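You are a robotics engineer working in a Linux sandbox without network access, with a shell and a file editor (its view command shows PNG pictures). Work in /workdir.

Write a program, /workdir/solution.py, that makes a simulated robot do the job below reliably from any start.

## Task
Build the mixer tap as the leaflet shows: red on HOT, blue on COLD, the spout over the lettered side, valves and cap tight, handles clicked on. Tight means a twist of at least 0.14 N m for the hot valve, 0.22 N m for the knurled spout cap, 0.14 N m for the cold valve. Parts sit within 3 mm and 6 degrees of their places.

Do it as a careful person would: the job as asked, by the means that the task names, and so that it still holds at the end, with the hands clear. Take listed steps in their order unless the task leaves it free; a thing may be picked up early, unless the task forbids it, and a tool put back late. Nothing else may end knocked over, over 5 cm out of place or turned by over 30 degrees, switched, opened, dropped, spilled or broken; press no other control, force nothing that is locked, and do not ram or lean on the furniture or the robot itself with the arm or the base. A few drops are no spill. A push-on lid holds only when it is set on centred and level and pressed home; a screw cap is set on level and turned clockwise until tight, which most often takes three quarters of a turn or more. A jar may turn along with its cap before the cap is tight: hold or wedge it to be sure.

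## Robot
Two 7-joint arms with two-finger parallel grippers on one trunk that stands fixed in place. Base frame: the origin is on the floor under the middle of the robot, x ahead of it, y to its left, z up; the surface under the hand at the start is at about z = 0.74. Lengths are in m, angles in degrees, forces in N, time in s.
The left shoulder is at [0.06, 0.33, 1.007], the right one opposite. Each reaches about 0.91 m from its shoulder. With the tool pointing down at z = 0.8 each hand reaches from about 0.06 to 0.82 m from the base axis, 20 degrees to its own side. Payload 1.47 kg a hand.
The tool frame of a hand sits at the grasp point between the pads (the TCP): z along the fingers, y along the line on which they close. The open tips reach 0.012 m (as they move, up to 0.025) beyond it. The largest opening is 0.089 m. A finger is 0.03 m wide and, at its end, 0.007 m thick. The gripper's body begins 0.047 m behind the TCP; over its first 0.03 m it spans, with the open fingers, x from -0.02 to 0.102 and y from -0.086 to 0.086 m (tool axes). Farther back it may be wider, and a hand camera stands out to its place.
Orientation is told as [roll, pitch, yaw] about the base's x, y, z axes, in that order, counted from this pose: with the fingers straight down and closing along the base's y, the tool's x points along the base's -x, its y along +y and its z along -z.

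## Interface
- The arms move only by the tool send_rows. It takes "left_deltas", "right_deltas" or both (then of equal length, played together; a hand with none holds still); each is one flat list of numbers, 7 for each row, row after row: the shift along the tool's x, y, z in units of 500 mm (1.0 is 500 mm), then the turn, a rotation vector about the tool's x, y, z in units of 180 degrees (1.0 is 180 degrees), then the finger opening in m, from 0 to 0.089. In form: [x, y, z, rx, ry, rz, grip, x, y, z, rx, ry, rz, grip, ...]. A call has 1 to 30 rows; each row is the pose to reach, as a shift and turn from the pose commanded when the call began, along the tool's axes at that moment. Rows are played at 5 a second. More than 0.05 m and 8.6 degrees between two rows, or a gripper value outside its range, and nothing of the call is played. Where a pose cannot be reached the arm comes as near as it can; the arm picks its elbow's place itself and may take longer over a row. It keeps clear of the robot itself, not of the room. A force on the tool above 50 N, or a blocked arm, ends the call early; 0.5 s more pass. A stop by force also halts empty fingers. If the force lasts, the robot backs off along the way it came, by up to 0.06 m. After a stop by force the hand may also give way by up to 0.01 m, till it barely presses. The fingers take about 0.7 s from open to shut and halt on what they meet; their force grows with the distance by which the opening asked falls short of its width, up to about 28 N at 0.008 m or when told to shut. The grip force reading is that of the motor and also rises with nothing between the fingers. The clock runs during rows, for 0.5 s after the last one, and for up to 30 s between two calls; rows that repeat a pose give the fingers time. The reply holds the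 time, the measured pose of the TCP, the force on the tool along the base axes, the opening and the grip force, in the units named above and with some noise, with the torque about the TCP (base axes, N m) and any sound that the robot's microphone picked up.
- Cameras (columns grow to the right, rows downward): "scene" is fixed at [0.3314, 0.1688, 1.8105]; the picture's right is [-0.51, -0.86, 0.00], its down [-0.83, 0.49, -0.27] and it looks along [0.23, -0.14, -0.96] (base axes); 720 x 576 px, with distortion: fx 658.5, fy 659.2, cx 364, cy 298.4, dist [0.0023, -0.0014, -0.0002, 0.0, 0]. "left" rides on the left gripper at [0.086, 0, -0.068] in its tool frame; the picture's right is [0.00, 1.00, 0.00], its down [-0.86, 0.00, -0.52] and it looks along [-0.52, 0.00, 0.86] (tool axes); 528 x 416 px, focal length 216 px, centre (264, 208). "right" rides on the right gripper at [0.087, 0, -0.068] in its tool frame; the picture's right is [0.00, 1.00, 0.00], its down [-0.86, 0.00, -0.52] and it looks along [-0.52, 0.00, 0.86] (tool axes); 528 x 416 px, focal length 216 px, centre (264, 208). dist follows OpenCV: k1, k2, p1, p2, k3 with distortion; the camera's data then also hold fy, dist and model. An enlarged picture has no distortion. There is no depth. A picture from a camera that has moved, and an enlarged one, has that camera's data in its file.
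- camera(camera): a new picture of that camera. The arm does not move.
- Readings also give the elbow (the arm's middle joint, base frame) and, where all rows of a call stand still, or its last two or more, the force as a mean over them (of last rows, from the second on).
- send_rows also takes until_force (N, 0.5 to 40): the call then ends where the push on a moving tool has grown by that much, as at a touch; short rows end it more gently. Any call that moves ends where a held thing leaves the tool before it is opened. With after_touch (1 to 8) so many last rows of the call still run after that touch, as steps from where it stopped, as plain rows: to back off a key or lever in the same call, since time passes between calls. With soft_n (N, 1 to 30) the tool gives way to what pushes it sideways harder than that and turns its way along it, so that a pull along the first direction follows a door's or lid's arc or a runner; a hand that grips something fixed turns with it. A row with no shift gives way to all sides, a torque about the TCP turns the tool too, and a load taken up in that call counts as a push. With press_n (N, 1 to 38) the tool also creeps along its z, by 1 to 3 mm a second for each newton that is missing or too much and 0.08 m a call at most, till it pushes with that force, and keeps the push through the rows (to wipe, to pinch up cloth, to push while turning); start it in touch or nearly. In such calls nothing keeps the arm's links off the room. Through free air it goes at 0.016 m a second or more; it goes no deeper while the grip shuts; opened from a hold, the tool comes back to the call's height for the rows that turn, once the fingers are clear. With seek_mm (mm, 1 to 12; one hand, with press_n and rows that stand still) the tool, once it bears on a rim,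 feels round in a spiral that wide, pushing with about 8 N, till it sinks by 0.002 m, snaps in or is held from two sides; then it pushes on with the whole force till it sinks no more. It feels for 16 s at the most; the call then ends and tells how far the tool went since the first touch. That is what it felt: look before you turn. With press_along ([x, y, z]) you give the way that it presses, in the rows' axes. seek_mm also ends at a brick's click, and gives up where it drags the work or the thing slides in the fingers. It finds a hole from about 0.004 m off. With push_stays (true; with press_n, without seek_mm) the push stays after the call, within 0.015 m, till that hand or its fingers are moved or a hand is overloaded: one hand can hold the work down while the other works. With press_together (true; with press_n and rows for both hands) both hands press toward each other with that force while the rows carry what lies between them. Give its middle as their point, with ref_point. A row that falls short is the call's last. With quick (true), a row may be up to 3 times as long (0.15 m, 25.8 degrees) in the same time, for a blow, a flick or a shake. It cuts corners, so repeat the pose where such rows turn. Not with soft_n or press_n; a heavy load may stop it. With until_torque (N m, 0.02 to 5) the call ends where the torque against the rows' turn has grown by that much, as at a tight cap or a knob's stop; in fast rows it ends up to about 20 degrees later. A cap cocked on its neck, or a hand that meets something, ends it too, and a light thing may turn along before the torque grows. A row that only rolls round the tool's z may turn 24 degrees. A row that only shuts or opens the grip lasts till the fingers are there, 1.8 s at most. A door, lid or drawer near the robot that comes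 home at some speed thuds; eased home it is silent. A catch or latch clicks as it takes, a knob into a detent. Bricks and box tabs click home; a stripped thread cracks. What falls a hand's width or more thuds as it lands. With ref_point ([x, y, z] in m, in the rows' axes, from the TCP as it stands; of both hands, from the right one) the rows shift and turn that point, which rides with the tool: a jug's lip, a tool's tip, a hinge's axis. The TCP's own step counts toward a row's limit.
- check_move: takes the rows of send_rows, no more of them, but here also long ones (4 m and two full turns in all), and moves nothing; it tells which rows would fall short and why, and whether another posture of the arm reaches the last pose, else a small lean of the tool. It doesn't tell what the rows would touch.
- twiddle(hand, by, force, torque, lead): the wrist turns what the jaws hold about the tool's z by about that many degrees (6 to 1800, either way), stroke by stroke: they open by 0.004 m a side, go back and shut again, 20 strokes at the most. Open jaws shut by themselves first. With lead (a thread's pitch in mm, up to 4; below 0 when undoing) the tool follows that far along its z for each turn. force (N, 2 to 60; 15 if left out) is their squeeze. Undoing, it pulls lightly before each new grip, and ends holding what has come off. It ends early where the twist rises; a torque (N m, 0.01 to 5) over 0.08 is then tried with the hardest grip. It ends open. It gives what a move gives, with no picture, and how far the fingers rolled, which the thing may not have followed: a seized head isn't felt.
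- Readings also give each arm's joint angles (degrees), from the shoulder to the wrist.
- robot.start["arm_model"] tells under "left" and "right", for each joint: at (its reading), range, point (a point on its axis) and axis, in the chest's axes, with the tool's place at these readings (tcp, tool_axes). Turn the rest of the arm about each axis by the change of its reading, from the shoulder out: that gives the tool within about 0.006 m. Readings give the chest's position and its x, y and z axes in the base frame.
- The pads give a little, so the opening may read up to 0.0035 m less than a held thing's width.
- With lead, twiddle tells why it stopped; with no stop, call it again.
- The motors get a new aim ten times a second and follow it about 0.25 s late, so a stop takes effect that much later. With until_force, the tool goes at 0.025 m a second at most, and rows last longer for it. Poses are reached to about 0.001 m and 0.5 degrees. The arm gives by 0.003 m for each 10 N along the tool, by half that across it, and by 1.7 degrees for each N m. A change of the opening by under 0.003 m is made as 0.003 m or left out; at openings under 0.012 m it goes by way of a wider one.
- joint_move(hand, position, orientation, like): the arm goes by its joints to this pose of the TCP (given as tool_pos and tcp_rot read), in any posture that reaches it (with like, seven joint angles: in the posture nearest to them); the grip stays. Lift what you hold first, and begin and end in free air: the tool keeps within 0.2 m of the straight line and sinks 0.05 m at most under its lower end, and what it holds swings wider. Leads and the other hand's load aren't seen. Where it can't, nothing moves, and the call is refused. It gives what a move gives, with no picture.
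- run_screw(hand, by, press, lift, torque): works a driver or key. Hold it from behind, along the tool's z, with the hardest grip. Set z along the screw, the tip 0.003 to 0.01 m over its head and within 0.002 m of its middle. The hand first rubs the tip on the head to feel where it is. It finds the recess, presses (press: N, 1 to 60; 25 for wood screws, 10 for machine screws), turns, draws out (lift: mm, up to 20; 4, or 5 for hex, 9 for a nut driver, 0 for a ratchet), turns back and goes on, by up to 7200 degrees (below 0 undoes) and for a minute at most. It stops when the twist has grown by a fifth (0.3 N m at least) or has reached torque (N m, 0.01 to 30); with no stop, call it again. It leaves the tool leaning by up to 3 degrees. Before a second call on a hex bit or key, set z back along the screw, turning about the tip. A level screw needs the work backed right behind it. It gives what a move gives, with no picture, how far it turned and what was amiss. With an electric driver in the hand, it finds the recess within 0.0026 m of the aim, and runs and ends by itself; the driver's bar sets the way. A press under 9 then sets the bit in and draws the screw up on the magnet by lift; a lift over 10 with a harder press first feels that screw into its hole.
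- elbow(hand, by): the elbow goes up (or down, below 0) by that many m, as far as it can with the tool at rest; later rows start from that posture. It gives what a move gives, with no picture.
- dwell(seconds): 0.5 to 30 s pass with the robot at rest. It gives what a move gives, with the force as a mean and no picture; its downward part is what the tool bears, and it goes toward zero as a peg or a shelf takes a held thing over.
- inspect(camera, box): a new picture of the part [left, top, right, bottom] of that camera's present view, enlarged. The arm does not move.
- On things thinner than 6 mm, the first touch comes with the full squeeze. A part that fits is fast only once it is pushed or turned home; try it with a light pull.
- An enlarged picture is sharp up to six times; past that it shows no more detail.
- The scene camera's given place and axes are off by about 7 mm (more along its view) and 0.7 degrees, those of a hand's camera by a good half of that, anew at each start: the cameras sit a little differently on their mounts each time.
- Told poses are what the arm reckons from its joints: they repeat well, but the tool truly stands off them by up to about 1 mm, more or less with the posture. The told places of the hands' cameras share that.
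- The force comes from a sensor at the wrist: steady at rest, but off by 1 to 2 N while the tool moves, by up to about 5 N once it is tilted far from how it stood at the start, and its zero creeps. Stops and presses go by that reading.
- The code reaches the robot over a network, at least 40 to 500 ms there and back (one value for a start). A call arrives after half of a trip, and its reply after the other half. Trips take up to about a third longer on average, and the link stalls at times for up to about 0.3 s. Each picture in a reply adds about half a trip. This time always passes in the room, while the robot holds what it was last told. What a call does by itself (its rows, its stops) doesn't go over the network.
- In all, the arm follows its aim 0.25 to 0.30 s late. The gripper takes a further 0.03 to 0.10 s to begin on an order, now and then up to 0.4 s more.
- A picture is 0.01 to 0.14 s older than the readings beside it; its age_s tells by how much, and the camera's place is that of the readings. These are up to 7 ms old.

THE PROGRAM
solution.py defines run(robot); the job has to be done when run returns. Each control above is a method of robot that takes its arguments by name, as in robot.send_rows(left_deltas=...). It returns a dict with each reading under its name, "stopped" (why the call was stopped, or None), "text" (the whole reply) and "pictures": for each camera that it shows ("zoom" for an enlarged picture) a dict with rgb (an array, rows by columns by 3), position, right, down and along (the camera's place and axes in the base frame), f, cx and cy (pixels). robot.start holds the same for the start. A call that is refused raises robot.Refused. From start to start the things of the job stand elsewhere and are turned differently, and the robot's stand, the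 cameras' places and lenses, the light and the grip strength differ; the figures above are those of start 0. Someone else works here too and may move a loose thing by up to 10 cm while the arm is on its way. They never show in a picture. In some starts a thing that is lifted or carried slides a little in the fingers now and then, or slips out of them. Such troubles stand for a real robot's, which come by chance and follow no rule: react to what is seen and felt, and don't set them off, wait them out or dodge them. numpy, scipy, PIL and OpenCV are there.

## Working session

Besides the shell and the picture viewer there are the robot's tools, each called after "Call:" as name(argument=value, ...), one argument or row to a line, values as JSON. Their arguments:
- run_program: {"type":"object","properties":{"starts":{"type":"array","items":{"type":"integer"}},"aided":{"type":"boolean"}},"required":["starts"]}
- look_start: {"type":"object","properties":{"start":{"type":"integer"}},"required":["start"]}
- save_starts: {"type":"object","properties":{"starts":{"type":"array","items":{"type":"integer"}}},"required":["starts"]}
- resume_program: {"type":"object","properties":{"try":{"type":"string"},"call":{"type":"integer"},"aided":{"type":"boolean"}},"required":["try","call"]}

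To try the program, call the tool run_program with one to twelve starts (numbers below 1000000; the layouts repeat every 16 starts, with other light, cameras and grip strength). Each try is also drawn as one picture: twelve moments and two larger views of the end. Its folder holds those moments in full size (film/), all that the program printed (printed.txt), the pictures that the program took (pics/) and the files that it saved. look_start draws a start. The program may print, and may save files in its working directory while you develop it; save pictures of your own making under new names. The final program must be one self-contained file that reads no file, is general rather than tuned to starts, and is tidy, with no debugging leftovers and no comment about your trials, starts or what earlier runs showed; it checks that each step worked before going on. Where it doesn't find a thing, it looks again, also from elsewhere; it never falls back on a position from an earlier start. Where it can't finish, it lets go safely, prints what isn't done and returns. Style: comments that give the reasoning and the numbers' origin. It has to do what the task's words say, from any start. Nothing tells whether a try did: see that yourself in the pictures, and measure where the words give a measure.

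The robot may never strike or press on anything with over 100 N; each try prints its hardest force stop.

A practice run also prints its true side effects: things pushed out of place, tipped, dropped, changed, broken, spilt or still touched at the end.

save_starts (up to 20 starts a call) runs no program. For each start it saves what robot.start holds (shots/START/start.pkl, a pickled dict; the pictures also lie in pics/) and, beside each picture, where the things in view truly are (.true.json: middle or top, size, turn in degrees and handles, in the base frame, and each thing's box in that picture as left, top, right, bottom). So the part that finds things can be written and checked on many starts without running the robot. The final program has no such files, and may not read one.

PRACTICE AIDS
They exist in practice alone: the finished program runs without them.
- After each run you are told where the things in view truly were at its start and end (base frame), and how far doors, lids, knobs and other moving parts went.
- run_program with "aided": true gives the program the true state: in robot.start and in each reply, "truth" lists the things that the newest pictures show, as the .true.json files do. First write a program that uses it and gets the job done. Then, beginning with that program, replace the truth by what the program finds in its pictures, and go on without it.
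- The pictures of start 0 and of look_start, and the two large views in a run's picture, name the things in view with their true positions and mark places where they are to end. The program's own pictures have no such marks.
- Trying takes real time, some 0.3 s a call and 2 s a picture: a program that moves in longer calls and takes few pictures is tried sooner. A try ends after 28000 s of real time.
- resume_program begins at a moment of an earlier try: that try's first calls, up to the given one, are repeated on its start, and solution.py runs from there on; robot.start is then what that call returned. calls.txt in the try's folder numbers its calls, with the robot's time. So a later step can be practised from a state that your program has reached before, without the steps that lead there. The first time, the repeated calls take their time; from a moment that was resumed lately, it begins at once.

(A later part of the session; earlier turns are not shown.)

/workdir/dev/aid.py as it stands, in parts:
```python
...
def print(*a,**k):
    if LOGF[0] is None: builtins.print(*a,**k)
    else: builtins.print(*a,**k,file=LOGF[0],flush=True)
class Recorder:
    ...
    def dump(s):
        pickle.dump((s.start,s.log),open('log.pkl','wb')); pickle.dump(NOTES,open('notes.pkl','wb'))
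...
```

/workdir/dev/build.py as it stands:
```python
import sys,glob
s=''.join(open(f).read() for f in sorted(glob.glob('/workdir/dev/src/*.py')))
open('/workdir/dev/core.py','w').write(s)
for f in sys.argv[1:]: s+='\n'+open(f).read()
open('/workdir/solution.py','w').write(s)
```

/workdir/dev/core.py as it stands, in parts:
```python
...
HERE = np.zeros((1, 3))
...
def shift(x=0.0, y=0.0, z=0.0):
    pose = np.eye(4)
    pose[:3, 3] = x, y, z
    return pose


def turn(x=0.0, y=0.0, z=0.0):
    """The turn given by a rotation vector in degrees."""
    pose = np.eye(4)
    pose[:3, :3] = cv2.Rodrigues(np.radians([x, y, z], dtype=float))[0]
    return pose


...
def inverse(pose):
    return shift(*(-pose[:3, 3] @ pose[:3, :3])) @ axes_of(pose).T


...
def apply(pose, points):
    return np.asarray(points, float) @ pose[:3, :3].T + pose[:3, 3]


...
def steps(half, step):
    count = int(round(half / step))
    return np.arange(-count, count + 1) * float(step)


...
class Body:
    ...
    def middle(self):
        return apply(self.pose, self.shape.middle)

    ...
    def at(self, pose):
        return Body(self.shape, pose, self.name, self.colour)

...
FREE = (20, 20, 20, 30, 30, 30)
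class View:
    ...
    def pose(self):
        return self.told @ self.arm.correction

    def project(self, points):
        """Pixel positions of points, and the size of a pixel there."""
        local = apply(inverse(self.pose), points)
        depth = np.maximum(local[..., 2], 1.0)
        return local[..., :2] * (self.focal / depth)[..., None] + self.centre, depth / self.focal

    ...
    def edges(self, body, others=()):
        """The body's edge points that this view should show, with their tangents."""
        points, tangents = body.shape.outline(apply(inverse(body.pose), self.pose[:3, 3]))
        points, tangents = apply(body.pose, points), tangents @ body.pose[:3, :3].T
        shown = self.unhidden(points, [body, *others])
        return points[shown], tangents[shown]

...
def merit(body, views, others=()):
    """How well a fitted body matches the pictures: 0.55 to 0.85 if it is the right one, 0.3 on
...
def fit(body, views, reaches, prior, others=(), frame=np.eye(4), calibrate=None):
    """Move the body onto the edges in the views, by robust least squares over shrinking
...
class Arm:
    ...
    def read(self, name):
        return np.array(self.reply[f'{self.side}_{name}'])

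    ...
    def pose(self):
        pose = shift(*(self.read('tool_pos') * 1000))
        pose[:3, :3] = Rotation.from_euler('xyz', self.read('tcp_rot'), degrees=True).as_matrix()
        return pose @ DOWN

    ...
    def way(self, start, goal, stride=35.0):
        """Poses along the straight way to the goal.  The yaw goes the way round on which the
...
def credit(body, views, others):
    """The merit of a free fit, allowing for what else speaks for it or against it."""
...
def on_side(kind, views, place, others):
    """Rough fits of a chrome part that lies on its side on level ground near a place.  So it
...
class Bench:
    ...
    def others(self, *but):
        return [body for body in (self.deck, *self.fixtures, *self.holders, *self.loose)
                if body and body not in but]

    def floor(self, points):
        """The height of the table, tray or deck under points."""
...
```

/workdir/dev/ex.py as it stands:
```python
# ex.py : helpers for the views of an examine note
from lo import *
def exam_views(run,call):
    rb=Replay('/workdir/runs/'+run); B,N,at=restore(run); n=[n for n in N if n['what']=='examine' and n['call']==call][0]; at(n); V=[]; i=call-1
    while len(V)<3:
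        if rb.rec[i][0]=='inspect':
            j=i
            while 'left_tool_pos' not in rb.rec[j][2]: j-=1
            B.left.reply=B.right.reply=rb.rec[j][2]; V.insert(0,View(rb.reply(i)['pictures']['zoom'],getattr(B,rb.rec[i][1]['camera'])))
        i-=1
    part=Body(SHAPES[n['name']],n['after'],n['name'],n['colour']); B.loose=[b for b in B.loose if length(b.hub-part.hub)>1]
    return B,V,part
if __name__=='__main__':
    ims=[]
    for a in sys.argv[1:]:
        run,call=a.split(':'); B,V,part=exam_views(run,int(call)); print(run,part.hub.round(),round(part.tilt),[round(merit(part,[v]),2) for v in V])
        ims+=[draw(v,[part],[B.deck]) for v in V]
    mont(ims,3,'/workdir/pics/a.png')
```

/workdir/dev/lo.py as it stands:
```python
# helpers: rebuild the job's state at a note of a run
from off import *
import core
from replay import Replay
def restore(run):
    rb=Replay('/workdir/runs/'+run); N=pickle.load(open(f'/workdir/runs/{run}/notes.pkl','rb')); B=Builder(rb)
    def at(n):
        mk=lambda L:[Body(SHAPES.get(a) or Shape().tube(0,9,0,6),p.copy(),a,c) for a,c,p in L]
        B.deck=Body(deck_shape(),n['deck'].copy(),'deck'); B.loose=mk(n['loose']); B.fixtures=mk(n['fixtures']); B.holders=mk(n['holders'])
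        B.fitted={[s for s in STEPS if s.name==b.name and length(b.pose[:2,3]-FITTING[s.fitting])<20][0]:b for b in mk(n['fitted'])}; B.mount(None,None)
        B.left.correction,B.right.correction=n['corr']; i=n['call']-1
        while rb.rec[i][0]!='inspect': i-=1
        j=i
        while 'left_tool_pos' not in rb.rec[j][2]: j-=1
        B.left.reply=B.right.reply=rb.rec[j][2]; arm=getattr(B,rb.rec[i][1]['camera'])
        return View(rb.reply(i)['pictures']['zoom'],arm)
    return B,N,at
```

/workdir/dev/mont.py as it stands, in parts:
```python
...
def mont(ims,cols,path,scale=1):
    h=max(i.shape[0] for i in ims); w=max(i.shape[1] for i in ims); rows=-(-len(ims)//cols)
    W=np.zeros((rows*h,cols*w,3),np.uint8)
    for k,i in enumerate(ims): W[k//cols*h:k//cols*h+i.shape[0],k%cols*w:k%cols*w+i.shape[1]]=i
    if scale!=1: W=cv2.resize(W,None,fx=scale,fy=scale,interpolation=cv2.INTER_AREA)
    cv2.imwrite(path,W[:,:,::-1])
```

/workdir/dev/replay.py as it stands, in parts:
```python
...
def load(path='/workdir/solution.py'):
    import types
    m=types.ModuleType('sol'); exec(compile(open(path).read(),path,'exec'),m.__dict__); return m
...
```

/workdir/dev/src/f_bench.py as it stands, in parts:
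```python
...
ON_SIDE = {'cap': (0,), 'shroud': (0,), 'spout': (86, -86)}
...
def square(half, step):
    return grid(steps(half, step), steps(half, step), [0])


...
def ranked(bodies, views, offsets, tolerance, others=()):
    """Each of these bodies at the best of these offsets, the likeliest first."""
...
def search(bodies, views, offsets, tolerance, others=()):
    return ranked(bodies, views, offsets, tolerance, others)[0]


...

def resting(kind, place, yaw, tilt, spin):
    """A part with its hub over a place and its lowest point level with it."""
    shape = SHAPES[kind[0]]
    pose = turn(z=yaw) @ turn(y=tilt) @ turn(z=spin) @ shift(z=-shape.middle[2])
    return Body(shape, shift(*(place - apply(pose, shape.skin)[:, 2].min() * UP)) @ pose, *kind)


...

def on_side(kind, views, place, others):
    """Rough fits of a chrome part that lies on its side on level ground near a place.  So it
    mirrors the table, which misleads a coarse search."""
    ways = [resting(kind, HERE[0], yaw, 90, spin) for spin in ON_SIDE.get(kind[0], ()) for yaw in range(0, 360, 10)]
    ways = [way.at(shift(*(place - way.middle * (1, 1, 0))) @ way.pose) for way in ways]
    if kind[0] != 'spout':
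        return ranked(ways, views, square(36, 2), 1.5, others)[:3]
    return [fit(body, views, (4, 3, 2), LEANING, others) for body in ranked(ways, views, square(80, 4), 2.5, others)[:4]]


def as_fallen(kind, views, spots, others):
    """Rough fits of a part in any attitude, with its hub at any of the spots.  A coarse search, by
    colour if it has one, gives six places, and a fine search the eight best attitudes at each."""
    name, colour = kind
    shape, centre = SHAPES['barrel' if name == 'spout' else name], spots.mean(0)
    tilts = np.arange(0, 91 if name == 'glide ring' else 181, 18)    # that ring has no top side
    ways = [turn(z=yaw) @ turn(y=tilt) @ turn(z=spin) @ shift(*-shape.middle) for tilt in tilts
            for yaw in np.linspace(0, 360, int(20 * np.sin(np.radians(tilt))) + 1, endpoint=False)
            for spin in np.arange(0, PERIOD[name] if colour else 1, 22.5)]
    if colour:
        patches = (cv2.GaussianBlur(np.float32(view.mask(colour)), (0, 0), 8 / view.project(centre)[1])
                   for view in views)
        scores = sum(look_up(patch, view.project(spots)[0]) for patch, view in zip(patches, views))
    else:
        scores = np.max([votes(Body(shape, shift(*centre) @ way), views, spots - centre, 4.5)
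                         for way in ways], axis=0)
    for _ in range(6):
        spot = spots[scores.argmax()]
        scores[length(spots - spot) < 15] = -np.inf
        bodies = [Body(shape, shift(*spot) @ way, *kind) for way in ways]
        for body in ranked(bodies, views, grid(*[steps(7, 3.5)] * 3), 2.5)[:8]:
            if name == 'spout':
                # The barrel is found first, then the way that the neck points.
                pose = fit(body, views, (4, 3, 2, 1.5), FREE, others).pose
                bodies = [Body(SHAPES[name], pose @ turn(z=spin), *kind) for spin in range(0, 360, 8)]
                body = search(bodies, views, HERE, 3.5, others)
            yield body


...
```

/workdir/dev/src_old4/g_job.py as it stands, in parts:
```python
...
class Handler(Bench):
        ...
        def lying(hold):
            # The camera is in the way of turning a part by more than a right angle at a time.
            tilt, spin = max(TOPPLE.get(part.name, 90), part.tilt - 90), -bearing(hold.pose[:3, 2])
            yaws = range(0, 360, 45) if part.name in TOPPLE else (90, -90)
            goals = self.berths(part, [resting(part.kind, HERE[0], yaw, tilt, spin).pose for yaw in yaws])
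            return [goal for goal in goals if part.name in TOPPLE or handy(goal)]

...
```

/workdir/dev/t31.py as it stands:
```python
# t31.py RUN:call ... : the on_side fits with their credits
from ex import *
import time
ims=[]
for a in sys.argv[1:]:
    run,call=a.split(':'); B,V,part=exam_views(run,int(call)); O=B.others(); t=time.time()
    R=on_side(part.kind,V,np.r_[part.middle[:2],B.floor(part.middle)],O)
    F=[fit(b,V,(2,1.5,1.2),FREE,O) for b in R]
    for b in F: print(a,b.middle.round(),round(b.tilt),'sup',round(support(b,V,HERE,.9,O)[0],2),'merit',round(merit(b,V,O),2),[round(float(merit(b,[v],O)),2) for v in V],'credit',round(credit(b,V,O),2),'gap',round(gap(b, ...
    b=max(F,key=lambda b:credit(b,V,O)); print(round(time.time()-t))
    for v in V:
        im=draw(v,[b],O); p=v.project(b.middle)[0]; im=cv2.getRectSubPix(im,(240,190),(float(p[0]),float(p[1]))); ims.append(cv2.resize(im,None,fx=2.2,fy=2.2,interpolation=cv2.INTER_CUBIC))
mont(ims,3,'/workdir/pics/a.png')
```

View /workdir/pics/a.png

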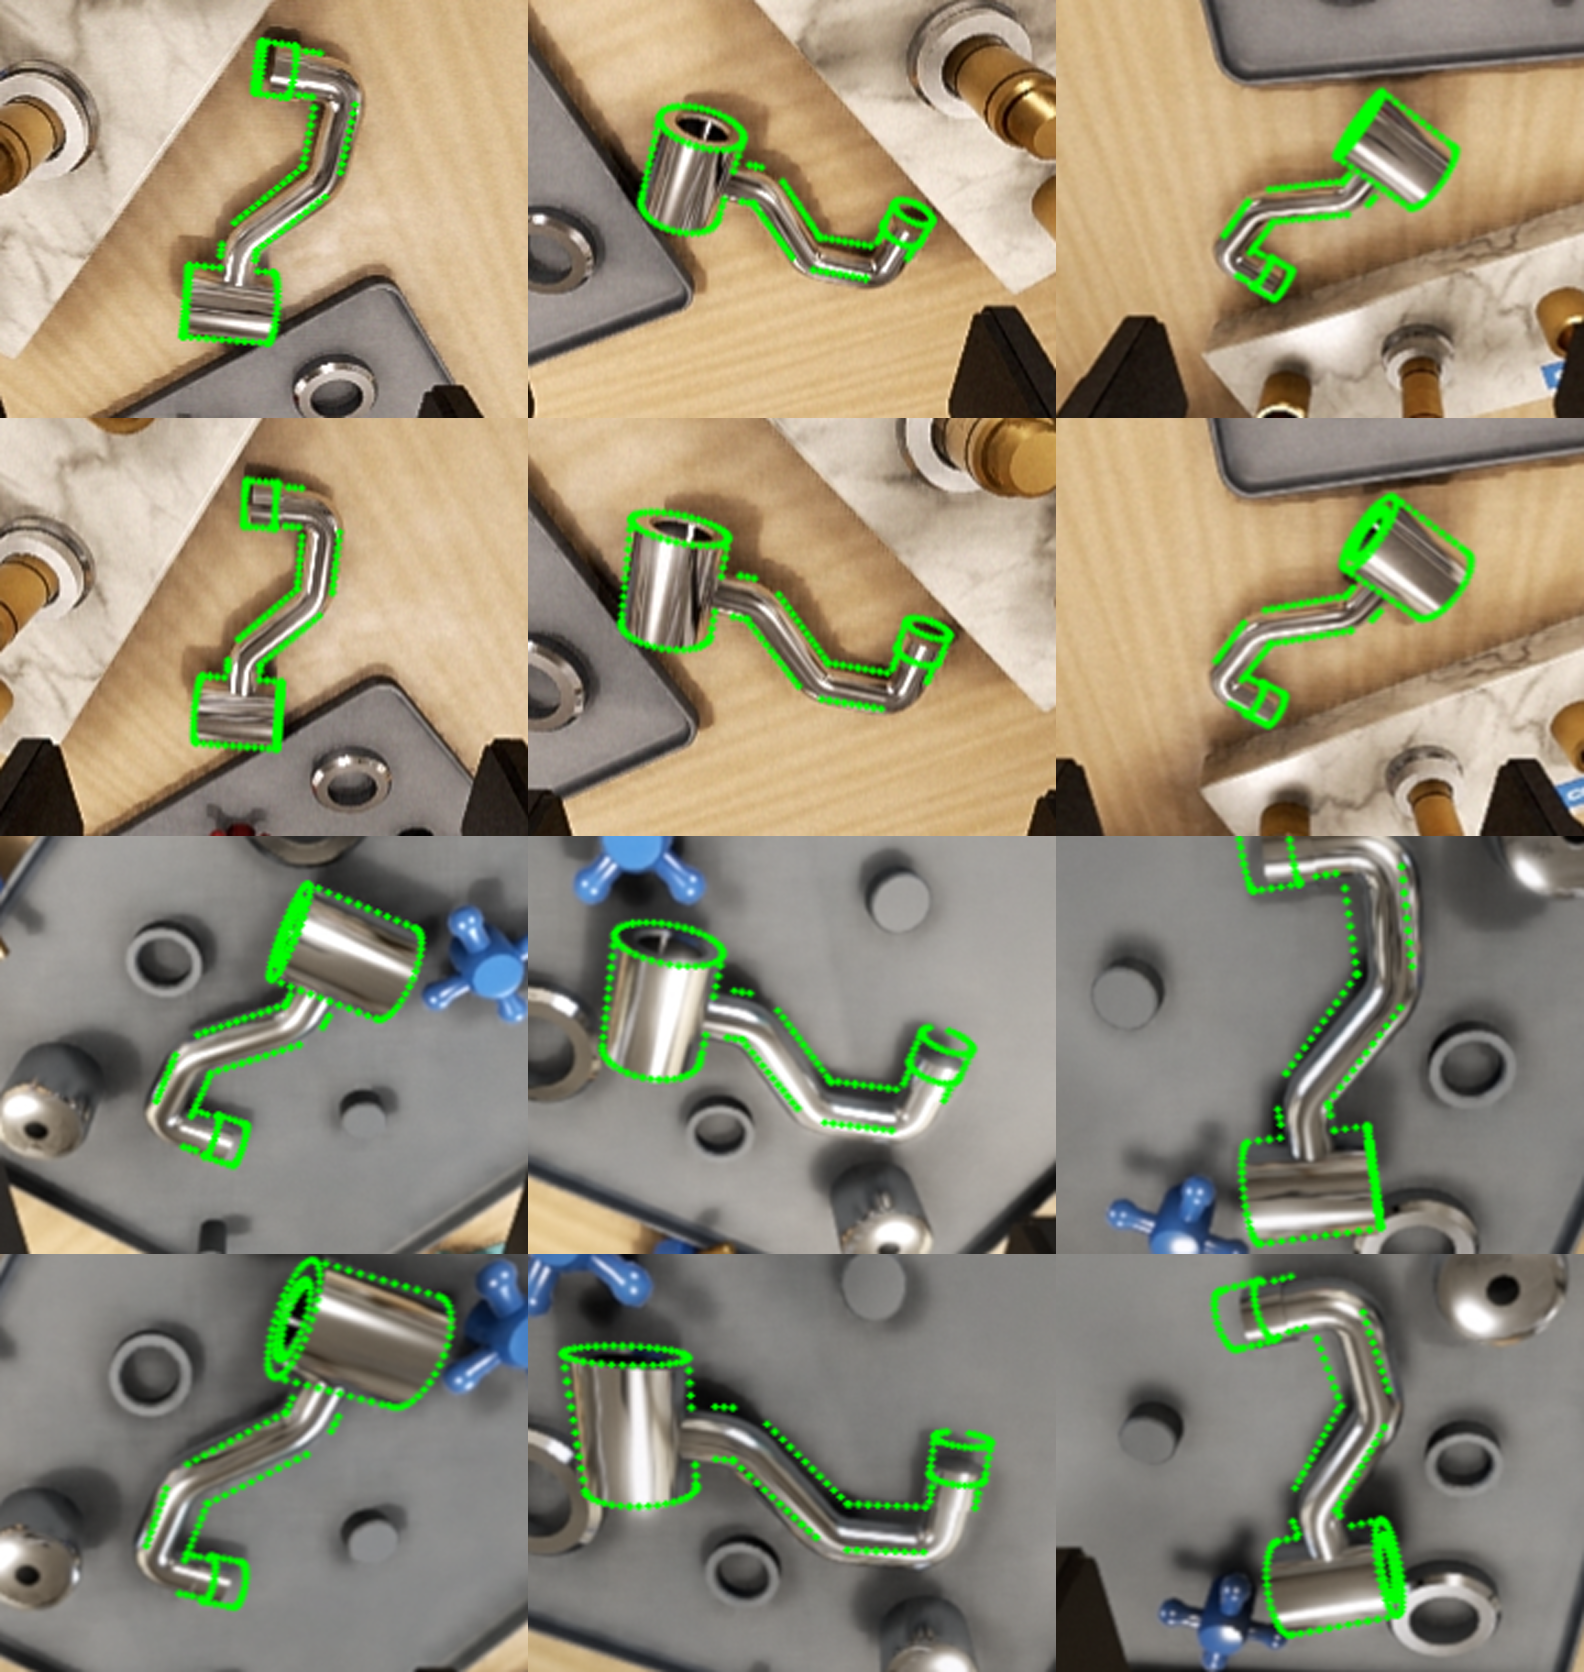

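```bash
cd /workdir; python3 - <<'E'
import json,glob
f=sorted(glob.glob('shots/*/pics/*scene*.true.json')+glob.glob('shots/*/*.true.json'))[:1]; print(f)
d=json.load(open(f[0]))
for t in (d if isinstance(d,list) else d.get('things',d)):
    if 'spout' in str(t): print(t)
E
python3 - <<'E'
import pickle,glob,numpy as np
for f in sorted(glob.glob('/workdir/runs/02[2-7]*/notes.pkl')+glob.glob('/workdir/runs/01[89]*/notes.pkl')):
    N=pickle.load(open(f,'rb')); o=[]
    for n in N:
        if n.get('name')=='spout' and n.get('after') is not None and n['ok']:
            t=np.degrees(np.arccos(n['after'][2,2]))
            if 60<t<120: o.append((n['what'],n['call']))
    if o: print(f.split('/')[-2],o)
E
cat dev/shapefit2.py | head -70
```

```text
['shots/0/pics/000_scene.true.json']
{'name': 'swan neck spout', 'centre': [0.673, -0.257, 0.779], 'size': [0.038, 0.148, 0.071], 'yaw': 8.0, 'tilt': 0, 'foot_top_z': [0.744, 0.815], 'box': [428, 141, 499, 207]}
{'name': 'knurled spout cap', 'centre': [0.646, 0.49, 0.755], 'size': [0.038, 0.038, 0.023], 'yaw': -96.0, 'tilt': 0, 'foot_top_z': [0.744, 0.767], 'box': [65, 398, 94, 423]}
019_start67 [('examine', 1356), ('sight', 1359)]
022_start102 [('examine', 854), ('examine', 942)]
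022_start103 [('examine', 761), ('examine', 819), ('examine', 992), ('examine', 1101)]
022_start105 [('examine', 609), ('examine', 702), ('examine', 813), ('examine', 904)]
022_start107 [('examine', 1474), ('examine', 1606)]
022_start110 [('examine', 708), ('examine', 778), ('examine', 839), ('examine', 1075)]
022_start96 [('examine', 724), ('examine', 782)]
022_start98 [('examine', 539)]
026_start121 [('examine', 163)]
027_start121 [('examine', 168)]
027_start122 [('examine', 170)]
027_start123 [('examine', 158)]
027_start127 [('examine', 227)]
from shapefit import *
def ring(v): return [('c',0,0,v['r_h'],v['r_t']),('c',0,0,v['r_h'],v['r_i']),('c',0,0,v['r_c'],v['r_o']),('c',0,0,0,v['r_o']),('c',0,0,v['r_b'],v['r_i'])],[('t',0,0,v['r_i'],v['r_o'],0,v['r_c']),('t',0,0,v['r_i'],v['r_t'],0,v['r_h'])]
def shroud(v): return [('c',0,0,v['s_h'],v['s_i']),('c',0,0,v['s_c'],v['s_t']),('s',0,0,v['s_o'],0,28)],[('t',0,0,0,v['s_t'],0,v['s_c'])]
def glide(v): return [('c',0,0,v['g_h'],v['g_o']),('c',0,0,v['g_c'],v['g_i']),('c',0,0,0,v['g_o']),('c',0,0,v['g_b'],v['g_i'])],[('t',0,0,v['g_i'],v['g_o'],0,v['g_c'])]
def cap(v): return [('c',0,0,v['c_c'],v['c_t']),('s',0,0,v['c_o'],2,15)],[('t',0,0,0,18.5,0,v['c_c']),('t',0,0,0,10,0,21)]
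def collar(v): return [('c',0,0,v['k_h'],v['k_o']),('c',0,0,v['k_c'],v['k_i'])],[('t',0,0,v['k_i'],v['k_o'],0,v['k_c'])]
def handle(v):
    pr=[('c',0,0,v['h_h'],v['h_t']),('c',0,0,0,v['h_o']),('s',0,0,v['h_o'],0,16)]; so=[('t',0,0,0,v['h_o'],0,26)]
    for a in range(4):
        d=Rz(90*a)[:,0]; z=np.array([0,0,v['h_z']])
        pr+=[('u',z+d*10.5,z+d*17.5,v['h_a']),('o',z+d*v['h_l'],v['h_b'])]; so+=[('k',z,z+d*v['h_l'],v['h_a']+.25),('k',z+d*v['h_l'],z+d*v['h_l'],v['h_b'])]
    return pr,so
def valve(v):
    R=v['v_f']/np.cos(np.pi/6); c=[Rz(60*k)[:,0]*R for k in range(6)]; a,b=np.array([0,0,v['v_a']]),np.array([0,0,v['v_b']])
    pr=[('l',c[k]+a,c[k]+b,8) for k in range(6)]+[('l',c[k]+z,c[k-1]+z,6) for k in range(6) for z in(a,b)]
    pr+=[('s',0,0,v['v_s'],v['v_b'],55),('s',0,0,v['v_t'],3,16),('c',0,0,v['v_h'],v['v_u']),('c',0,0,v['v_0'],v['v_w'])]
    N=[list(Rz(30+60*k)[:,0]) for k in range(6)]+[[0,0,1],[0,0,-1]]
    return pr,[('b',N,[v['v_f']]*6+[v['v_b'],-v['v_a']]),('t',0,0,0,v['v_t']-.5,1,17),('t',0,0,0,v['v_s'],30,55)]
def spout(v):
    K=[(19,v['p_z0']),(v['p_x0'],v['p_z0']),(v['p_x1'],v['p_z1']),(v['p_x2'],v['p_z1']),(v['p_x3'],v['p_z2']),(v['p_x3'],36)]; K=[np.array([x,0,z]) for x,z in K]
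    pr=[('c',0,0,v['p_h'],v['p_o']),('c',0,0,v['p_h'],v['p_m']),('c',0,0,v['p_c'],v['p_i']),('s',0,0,v['p_o'],0,46),('c',0,0,0,v['p_o']),('s',v['p_x3'],0,v['p_n'],22,35),('c',v['p_x3'],0,v['p_nz'],v['p_n']),('c',v['p_x3'],0,v['p_ny'],v['p_n'])]
    pr+=[('u',a,b,v['p_r']) for a,b in zip(K,K[1:])]
    return pr,[('t',0,0,v['p_i'],v['p_o'],0,v['p_c']),('t',v['p_x3'],0,0,v['p_n'],v['p_ny'],v['p_nz'])]+[('k',a,b,v['p_r']) for a,b in zip([K[0]+[5,0,0]]+K[1:],K[1:])]
if __name__=='__main__':
    D=pickle.load(open('runs/004_start0/D.pkl','rb')); v=pickle.load(open('dev/v.pkl','rb'))
    dk='sy H sx lx ly lz la lb so sh st sm sc sd si pr fh ph tr top tt ft pc pt fc fr eh'.split()
    for k in dk: v[k]=108-(108-v[k])/1.012 if k in('H','lz','sh','sc','sd','fh','ph','top','pc','fc','eh') else v[k]/1.012
    v['sy']=15; v['ly']=-38; v.update(leftf=0,leftcx=0,leftcy=0,lefttz=8); v.update({'right'+k:0 for k in 'tx ty tz rx ry rz f cx cy'.split()})
    S=dict(r_h=12,r_t=23,r_i=16.2,r_c=8,r_o=26,r_b=0.5,s_h=36,s_i=5,s_c=34,s_t=20,s_o=20.5,g_h=9,g_o=19,g_c=8,g_i=11.7,g_b=.5,c_c=17,c_t=19,c_o=19,k_h=9,k_o=14.5,k_c=8,k_i=11,h_h=28,h_t=9.3,h_o=11,h_z=20,h_a=4.5,h_l=22,h_b=6,v_f=13,v_a=16,v_b=33,v_s=4,v_t=10.3,v_h=56,v_u=3.4,v_0=0,v_w=9.3,p_z0=25,p_x0=34,p_x1=72,p_z1=60,p_x2=108,p_x3=116,p_z2=50,p_h=45,p_o=19,p_m=13.3,p_c=43.5,p_i=11.6,p_n=10.5,p_nz=35,p_ny=22,p_r=9.5)
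    v.update(S)
    def put(n,x,y,z,yaw=0,tilt=0,roll=0): v.update({n+'.x':x,n+'.y':y,n+'.z':z,n+'.yaw':yaw,n+'.tilt':tilt,n+'.roll':roll})
    put('Lchrome_base_ring',534,325,744);put('Lchrome_shroud',551,494,744);put('Lwhite_glide_ring',638,405,744);put('Lhot_cross_handle',629,316,744,-96);put('Lknurled_spout_cap',646,490,744);put('Lcollar',543,412.5,744)
    put('Rchrome_base_ring',534,-129,744);put('Rchrome_shroud',557,-298,744);put('Rcold_cross_handle',629,-117,744,-82)
    d=Rz(-82)[:,0]; put('Rswan_neck_spout',673-55*d[0],-257-55*d[1],744,-82)
    d=Rz(66)[:,0]; put('Rcold_valve',511-28*d[0],-200-28*d[1],757,66,90,0)
    d=Rz(174)[:,0]; put('Lhot_valve',498-28*d[0],479-28*d[1],756,174,87,0)
    sh=dict(ring=ring,shroud=shroud,handle=handle,cap=cap,collar=collar,spout=spout,valve=valve)
    obs=[]
    for d in D:
        if d[0][0] in 'LR' and d[1]!='wide': obs.append((d[2],'@'+d[0]+'_',d[4],d[0][0]+d[1],glide if 'glide' in d[1] else sh[d[1].split('_')[-1]]))
    dobs=[('left','@'+d[0]+'_',d[4],'deck',deck) for d in D if d[0].startswith('deck') and d[1]!='wide']
    mt=lambda h:[h+k for k in 'tx ty tz rx ry rz'.split()]
    names=sorted({o[3] for o in obs}); pp=[n+'.'+k for n in names for k in(['x','y']+(['yaw'] if any(s in n for s in('valve','handle','spout')) else [])+(['z','tilt','roll'] if 'valve' in n else []))]
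    R=[o for o in obs if o[0]=='right']; L=[o for o in obs if o[0]=='left']
    fit(v,mt('right'),R,[8,6,5,4,3,2]); print([v[k] for k in mt('right')])
    fit(v,mt('left'),L+dobs,[3,2])
    fit(v,mt('right')+mt('left')+pp+['deck.x','deck.y','deck.yaw'],obs+dobs,[2,1.5])
    st={o[1]+k:(0,.4 if k[0]=='t' else .06) for o in obs+dobs for k in 'tx ty tz rx ry rz'.split()}
    pri={**st,**{k:(S[k],.03) for k in 'r_h r_o s_h g_h g_o h_h v_f v_h v_0'.split()},'top':(108,.3),'sy':(15,.02)}
    fit(v,mt('right')+mt('left')+pp+['deck.x','deck.y','deck.yaw']+list(st)+list(S)+dk,obs+dobs,[1.5,1,.7,.5,.4],pri)
    print({k:round(float(x),2) for k,x in v.items() if k[0]!='@' and x!=0})
    print({k:round(float(x),2) for k,x in v.items() if k[0]=='@' and abs(x)>.3})
    pickle.dump(v,open('dev/v2.pkl','wb'))
    mont([draw(v,o) for o in obs if o[1] in('@L100_','@R-90_','@R-10_','@R-310_') and any(k in o[3] for k in('spout','collar')) and 'cap' not in o[3]],4,'pics/a.png',.85)
```

```bash
cd /workdir/dev; cat > t32.py <<'E'
# rectified side views of a lying spout, placed by its barrel alone
from ex import *
ims=[]; S=[]
for a in sys.argv[1:]:
    run,call=a.split(':'); B,V,part=exam_views(run,int(call)); O=B.others()
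    if not 60<part.tilt<120:
        F=[fit(b,V,(2,1.5,1.2),FREE,O) for b in on_side(part.kind,V,np.r_[part.middle[:2],B.floor(part.middle)],O)]
        part=max(F,key=lambda b:credit(b,V,O))
    print(a,part.middle.round(1),round(part.tilt,1),round(merit(part,V,O),2),(part.pose[:3,3]).round(1),round(np.degrees(np.arcsin(part.pose[2,0])),1))
    S.append((a,part.pose))
    k=3.5
    for v in V:
        X,Z=np.meshgrid(np.arange(-25,140,1/k),np.arange(80,-8,-1/k)); P=apply(part.pose,np.stack([X,0*X,Z],-1))
        im=cv2.remap(v.rgb,v.project(P)[0].astype(np.float32),None,cv2.INTER_CUBIC)
        pts,_=v.edges(part,O); eye=apply(inverse(part.pose),v.pose[:3,3]); L=apply(inverse(part.pose),pts); L=eye+(L-eye)*(eye[1]/(eye[1]-L[:,1]))[:,None]
        for x,_,z in L: cv2.circle(im,(int((x+25)*k),int((80-z)*k)),1,(0,255,0),-1)
        cv2.putText(im,a+' '+str(eye.round()),(4,14),0,.45,(255,255,0),1); ims.append(im)
pickle.dump(S,open('/workdir/dev/lying.pkl','wb'))
mont(ims,3,'/workdir/pics/a.png')
E
python3 t32.py 027_start120:193 027_start125:164 027_start121:168 027_start122:170 027_start123:158 027_start127:227 026_start121:163
```

```text
027_start120:193 [500.2 195.1 753.7] 88.1 0.43 [560.7 212.9 758.4] -6.2
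027_start125:164 [ 585.3 -158.1  758.9] 88.9 0.32 [598.6 -96.5 763.5] -5.6
027_start121:168 [521.7  64.4 758.9] 90.2 0.54 [562.2 113.  758.9] 0.2
027_start122:170 [359.6 -55.6 754.7] 89.8 0.58 [ 403.8 -100.8  758.5] -4.2
027_start123:158 [448.3 233.8 755.1] 90.2 0.59 [444.6 296.8 759. ] -4.1
027_start127:227 [ 366.6 -100.7  754.6] 90.3 0.65 [ 380.9 -162.2  758.5] -4.1
026_start121:163 [444.4  92.  755.4] 91.6 0.55 [503.4 114.2 760. ] -4.0
```

View /workdir/pics/a.png

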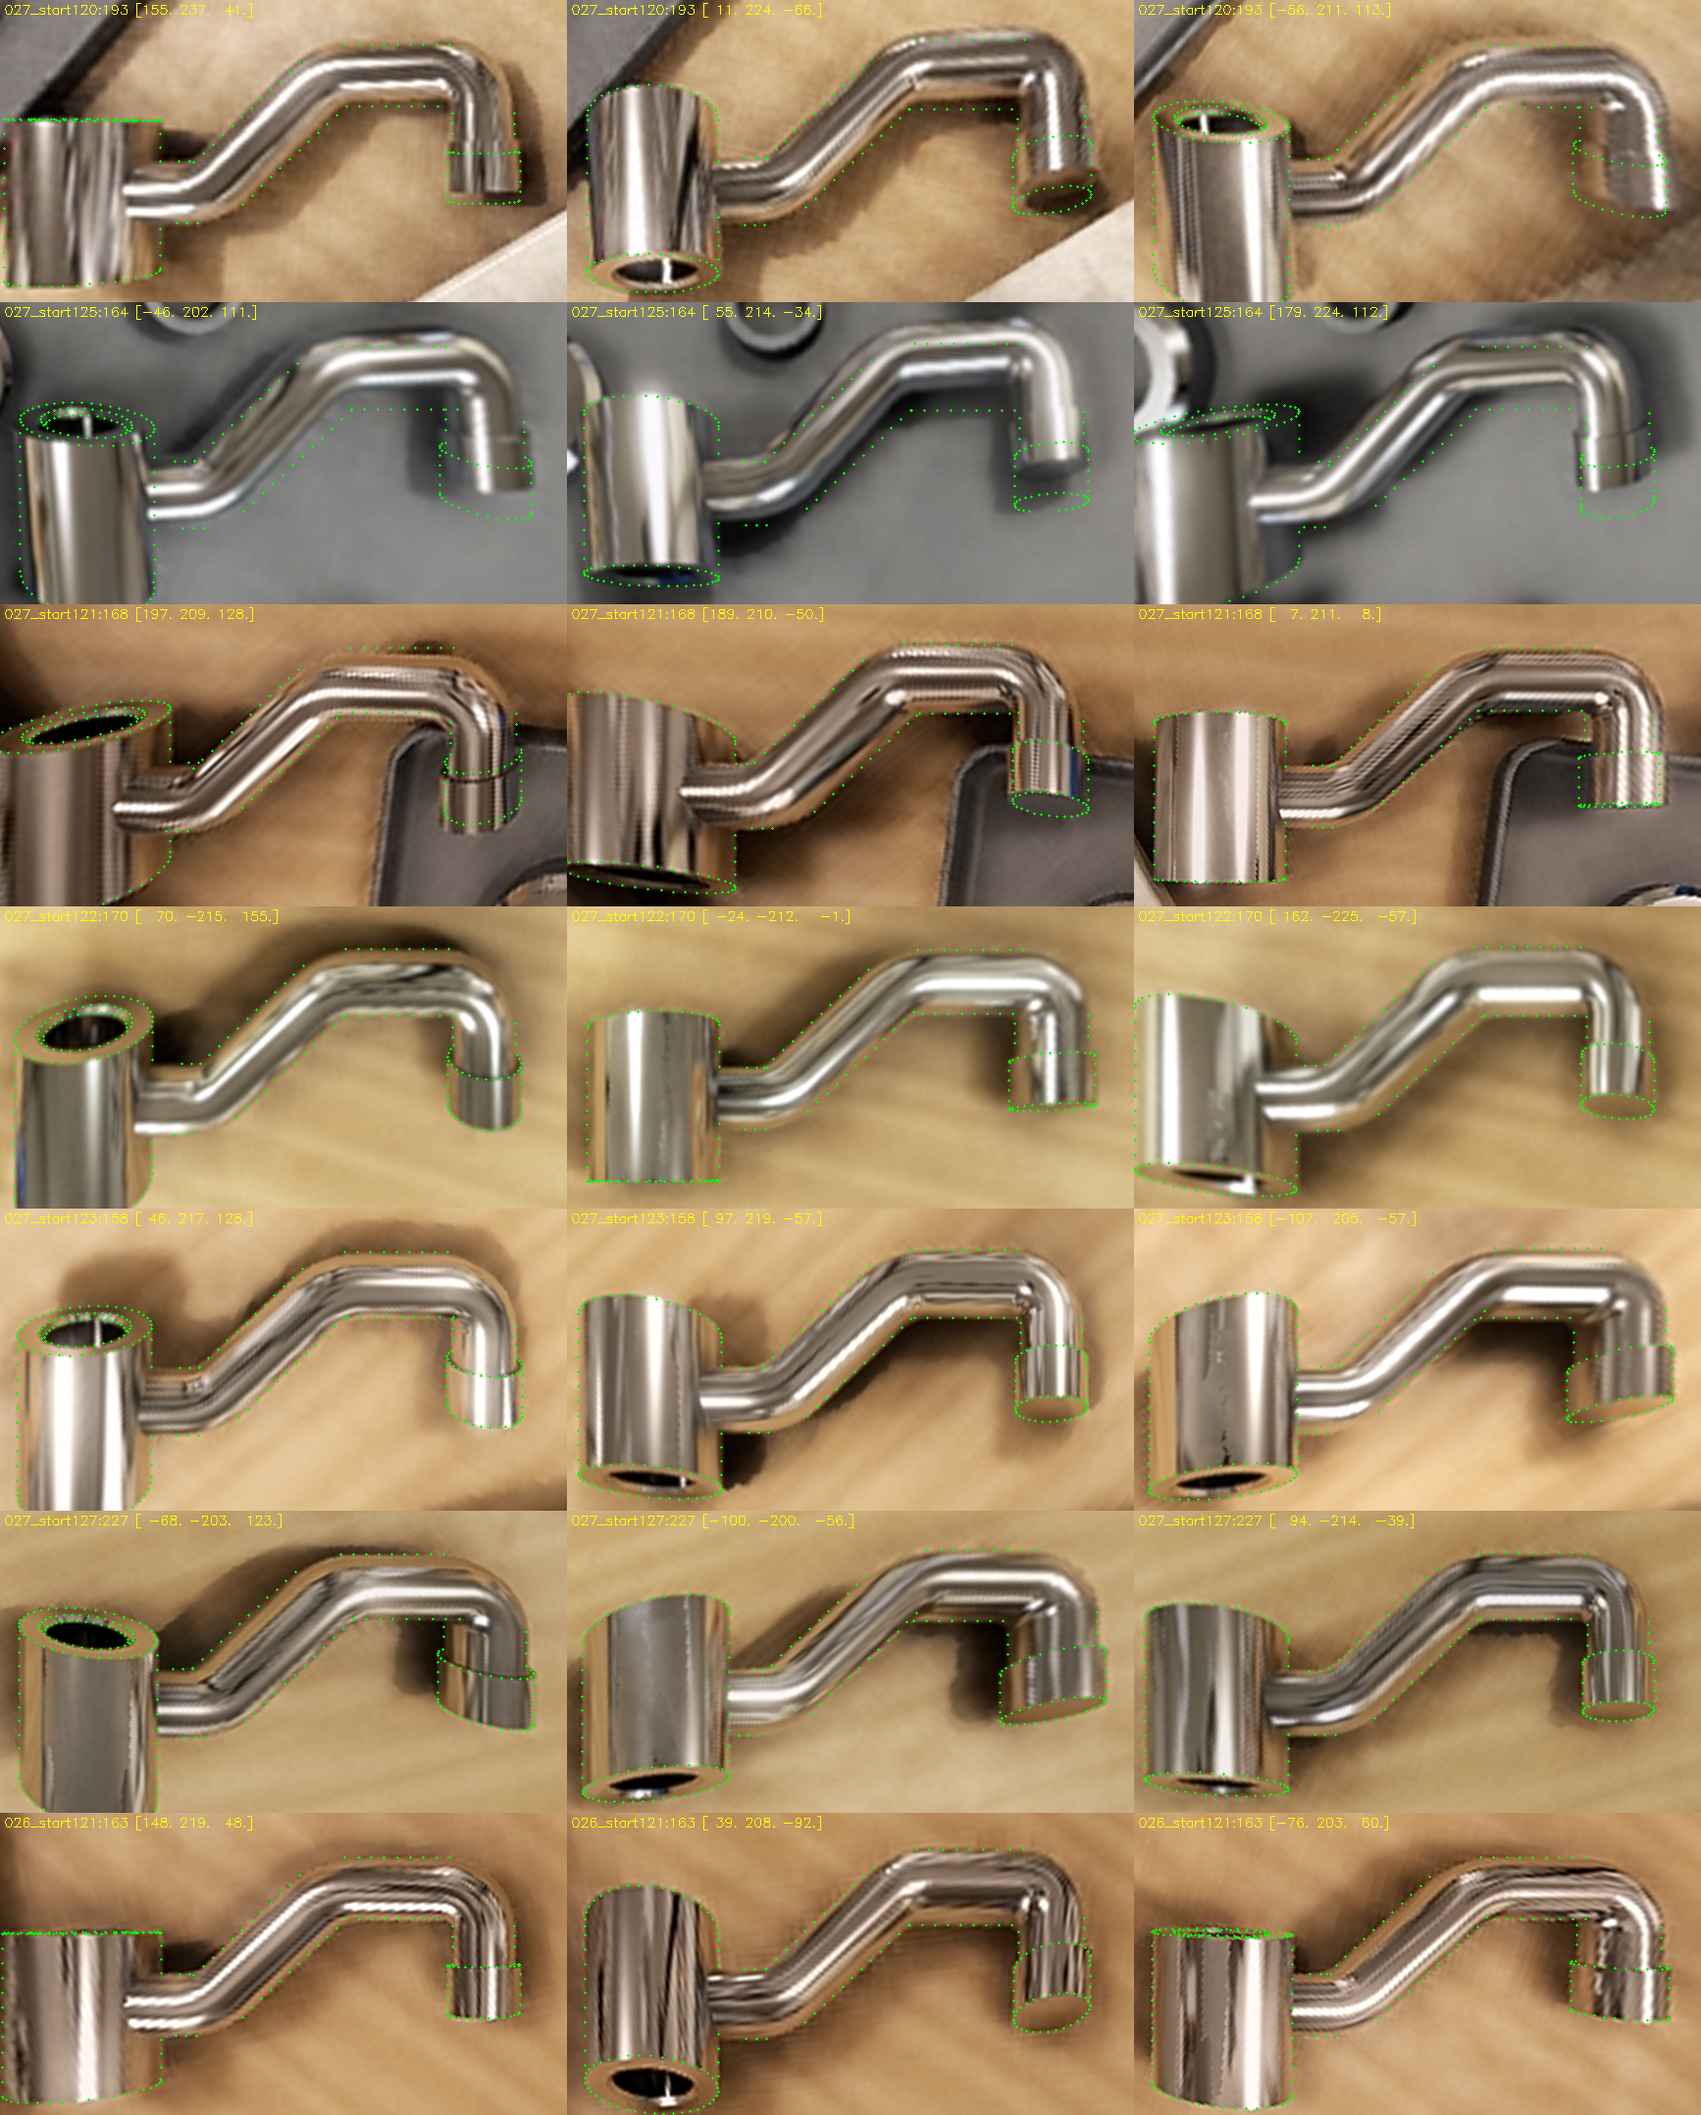

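```bash
cd /workdir/dev; python3 - <<'E'
p='src/f_bench.py'; s=open(p).read()
old=s[s.index("def on_side("):s.index("def as_fallen(")]
new='''def on_side(kind, views, place, others):
    """Rough fits of a chrome part that lies on its side on level ground near a place.  So it
    mirrors the table, and its outline is found only by a fine search."""
    ways = [resting(kind, HERE[0], yaw, 90, spin)
            for spin in ON_SIDE.get(kind[0], ()) for yaw in range(0, 360, 10)]
    ways = [way.at(shift(*(place - way.middle * (1, 1, 0))) @ way.pose) for way in ways]
    half, step = (80, 4) if kind[0] == 'spout' else (36, 2)
    return [search(yawed(body, steps(9, 1.5)), views, square(9, 1.5), 1.2, others)
            for body in ranked(ways, views, square(half, step), 0.5 + step / 2, others)[:4]]


'''
s=s.replace(old,new)
s=s.replace('''def resting(kind,''','''def yawed(body, yaws):
    """The body turned about the vertical through its middle."""
    pivot = shift(*body.middle)
    return [body.at(pivot @ turn(z=yaw) @ inverse(pivot) @ body.pose) for yaw in yaws]


def resting(kind,''')
open(p,'w').write(s)
E
cd ..; python3 dev/build.py; cd dev; python3 t31.py 027_start120:161 027_start120:193 027_start125:158 027_start125:164
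```

```text
027_start120:161 [499. 196. 755.] 90 sup 0.46 merit 0.51 [0.58, 0.54, 0.43] credit 0.56 gap -0.5 True
027_start120:161 [518. 178. 754.] 89 sup 0.31 merit 0.36 [0.38, 0.43, 0.26] credit 0.03 gap -15.8 False
027_start120:161 [590. 257. 756.] 90 sup 0.35 merit 0.4 [0.41, 0.47, 0.29] credit 0.43 gap -3.0 True
027_start120:161 [590. 258. 755.] 90 sup 0.36 merit 0.42 [0.43, 0.48, 0.32] credit 0.44 gap -4.2 True
14
027_start120:193 [499. 196. 755.] 90 sup 0.44 merit 0.5 [0.52, 0.52, 0.47] credit 0.55 gap 0.0 True
027_start120:193 [410. 121. 754.] 92 sup 0.27 merit 0.27 [0.35, 0.27, 0.14] credit 0.32 gap -1.6 True
027_start120:193 [542. 280. 755.] 95 sup 0.09 merit 0.13 [0.12, 0.18, 0.1] credit 0.1 gap -5.6 True
027_start120:193 [525. 152. 755.] 92 sup 0.34 merit 0.31 [0.36, 0.37, 0.19] credit -0.04 gap -16.3 False
13
027_start125:158 [ 582. -158.  759.] 91 sup 0.42 merit 0.49 [0.46, 0.56, 0.45] credit 0.54 gap 0.1 True
027_start125:158 [ 548. -211.  759.] 88 sup 0.24 merit 0.25 [0.12, 0.29, 0.29] credit 0.27 gap -3.7 True
027_start125:158 [ 549. -211.  759.] 91 sup 0.26 merit 0.25 [0.13, 0.29, 0.3] credit 0.28 gap -3.4 True
027_start125:158 [ 577. -108.  760.] 92 sup 0.23 merit 0.23 [0.13, 0.25, 0.3] credit 0.09 gap -9.4 False
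13
027_start125:164 [ 559. -193.  758.] 90 sup 0.26 merit 0.28 [0.15, 0.33, 0.31] credit 0.02 gap -13.3 False
027_start125:164 [ 550. -201.  759.] 91 sup 0.25 merit 0.27 [0.21, 0.28, 0.29] credit 0.02 gap -13.0 False
027_start125:164 [ 558. -184.  758.] 91 sup 0.24 merit 0.25 [0.12, 0.32, 0.28] credit -0.0 gap -13.3 False
027_start125:164 [ 581. -158.  759.] 90 sup 0.48 merit 0.5 [0.49, 0.52, 0.5] credit 0.55 gap 0.1 True
13
```

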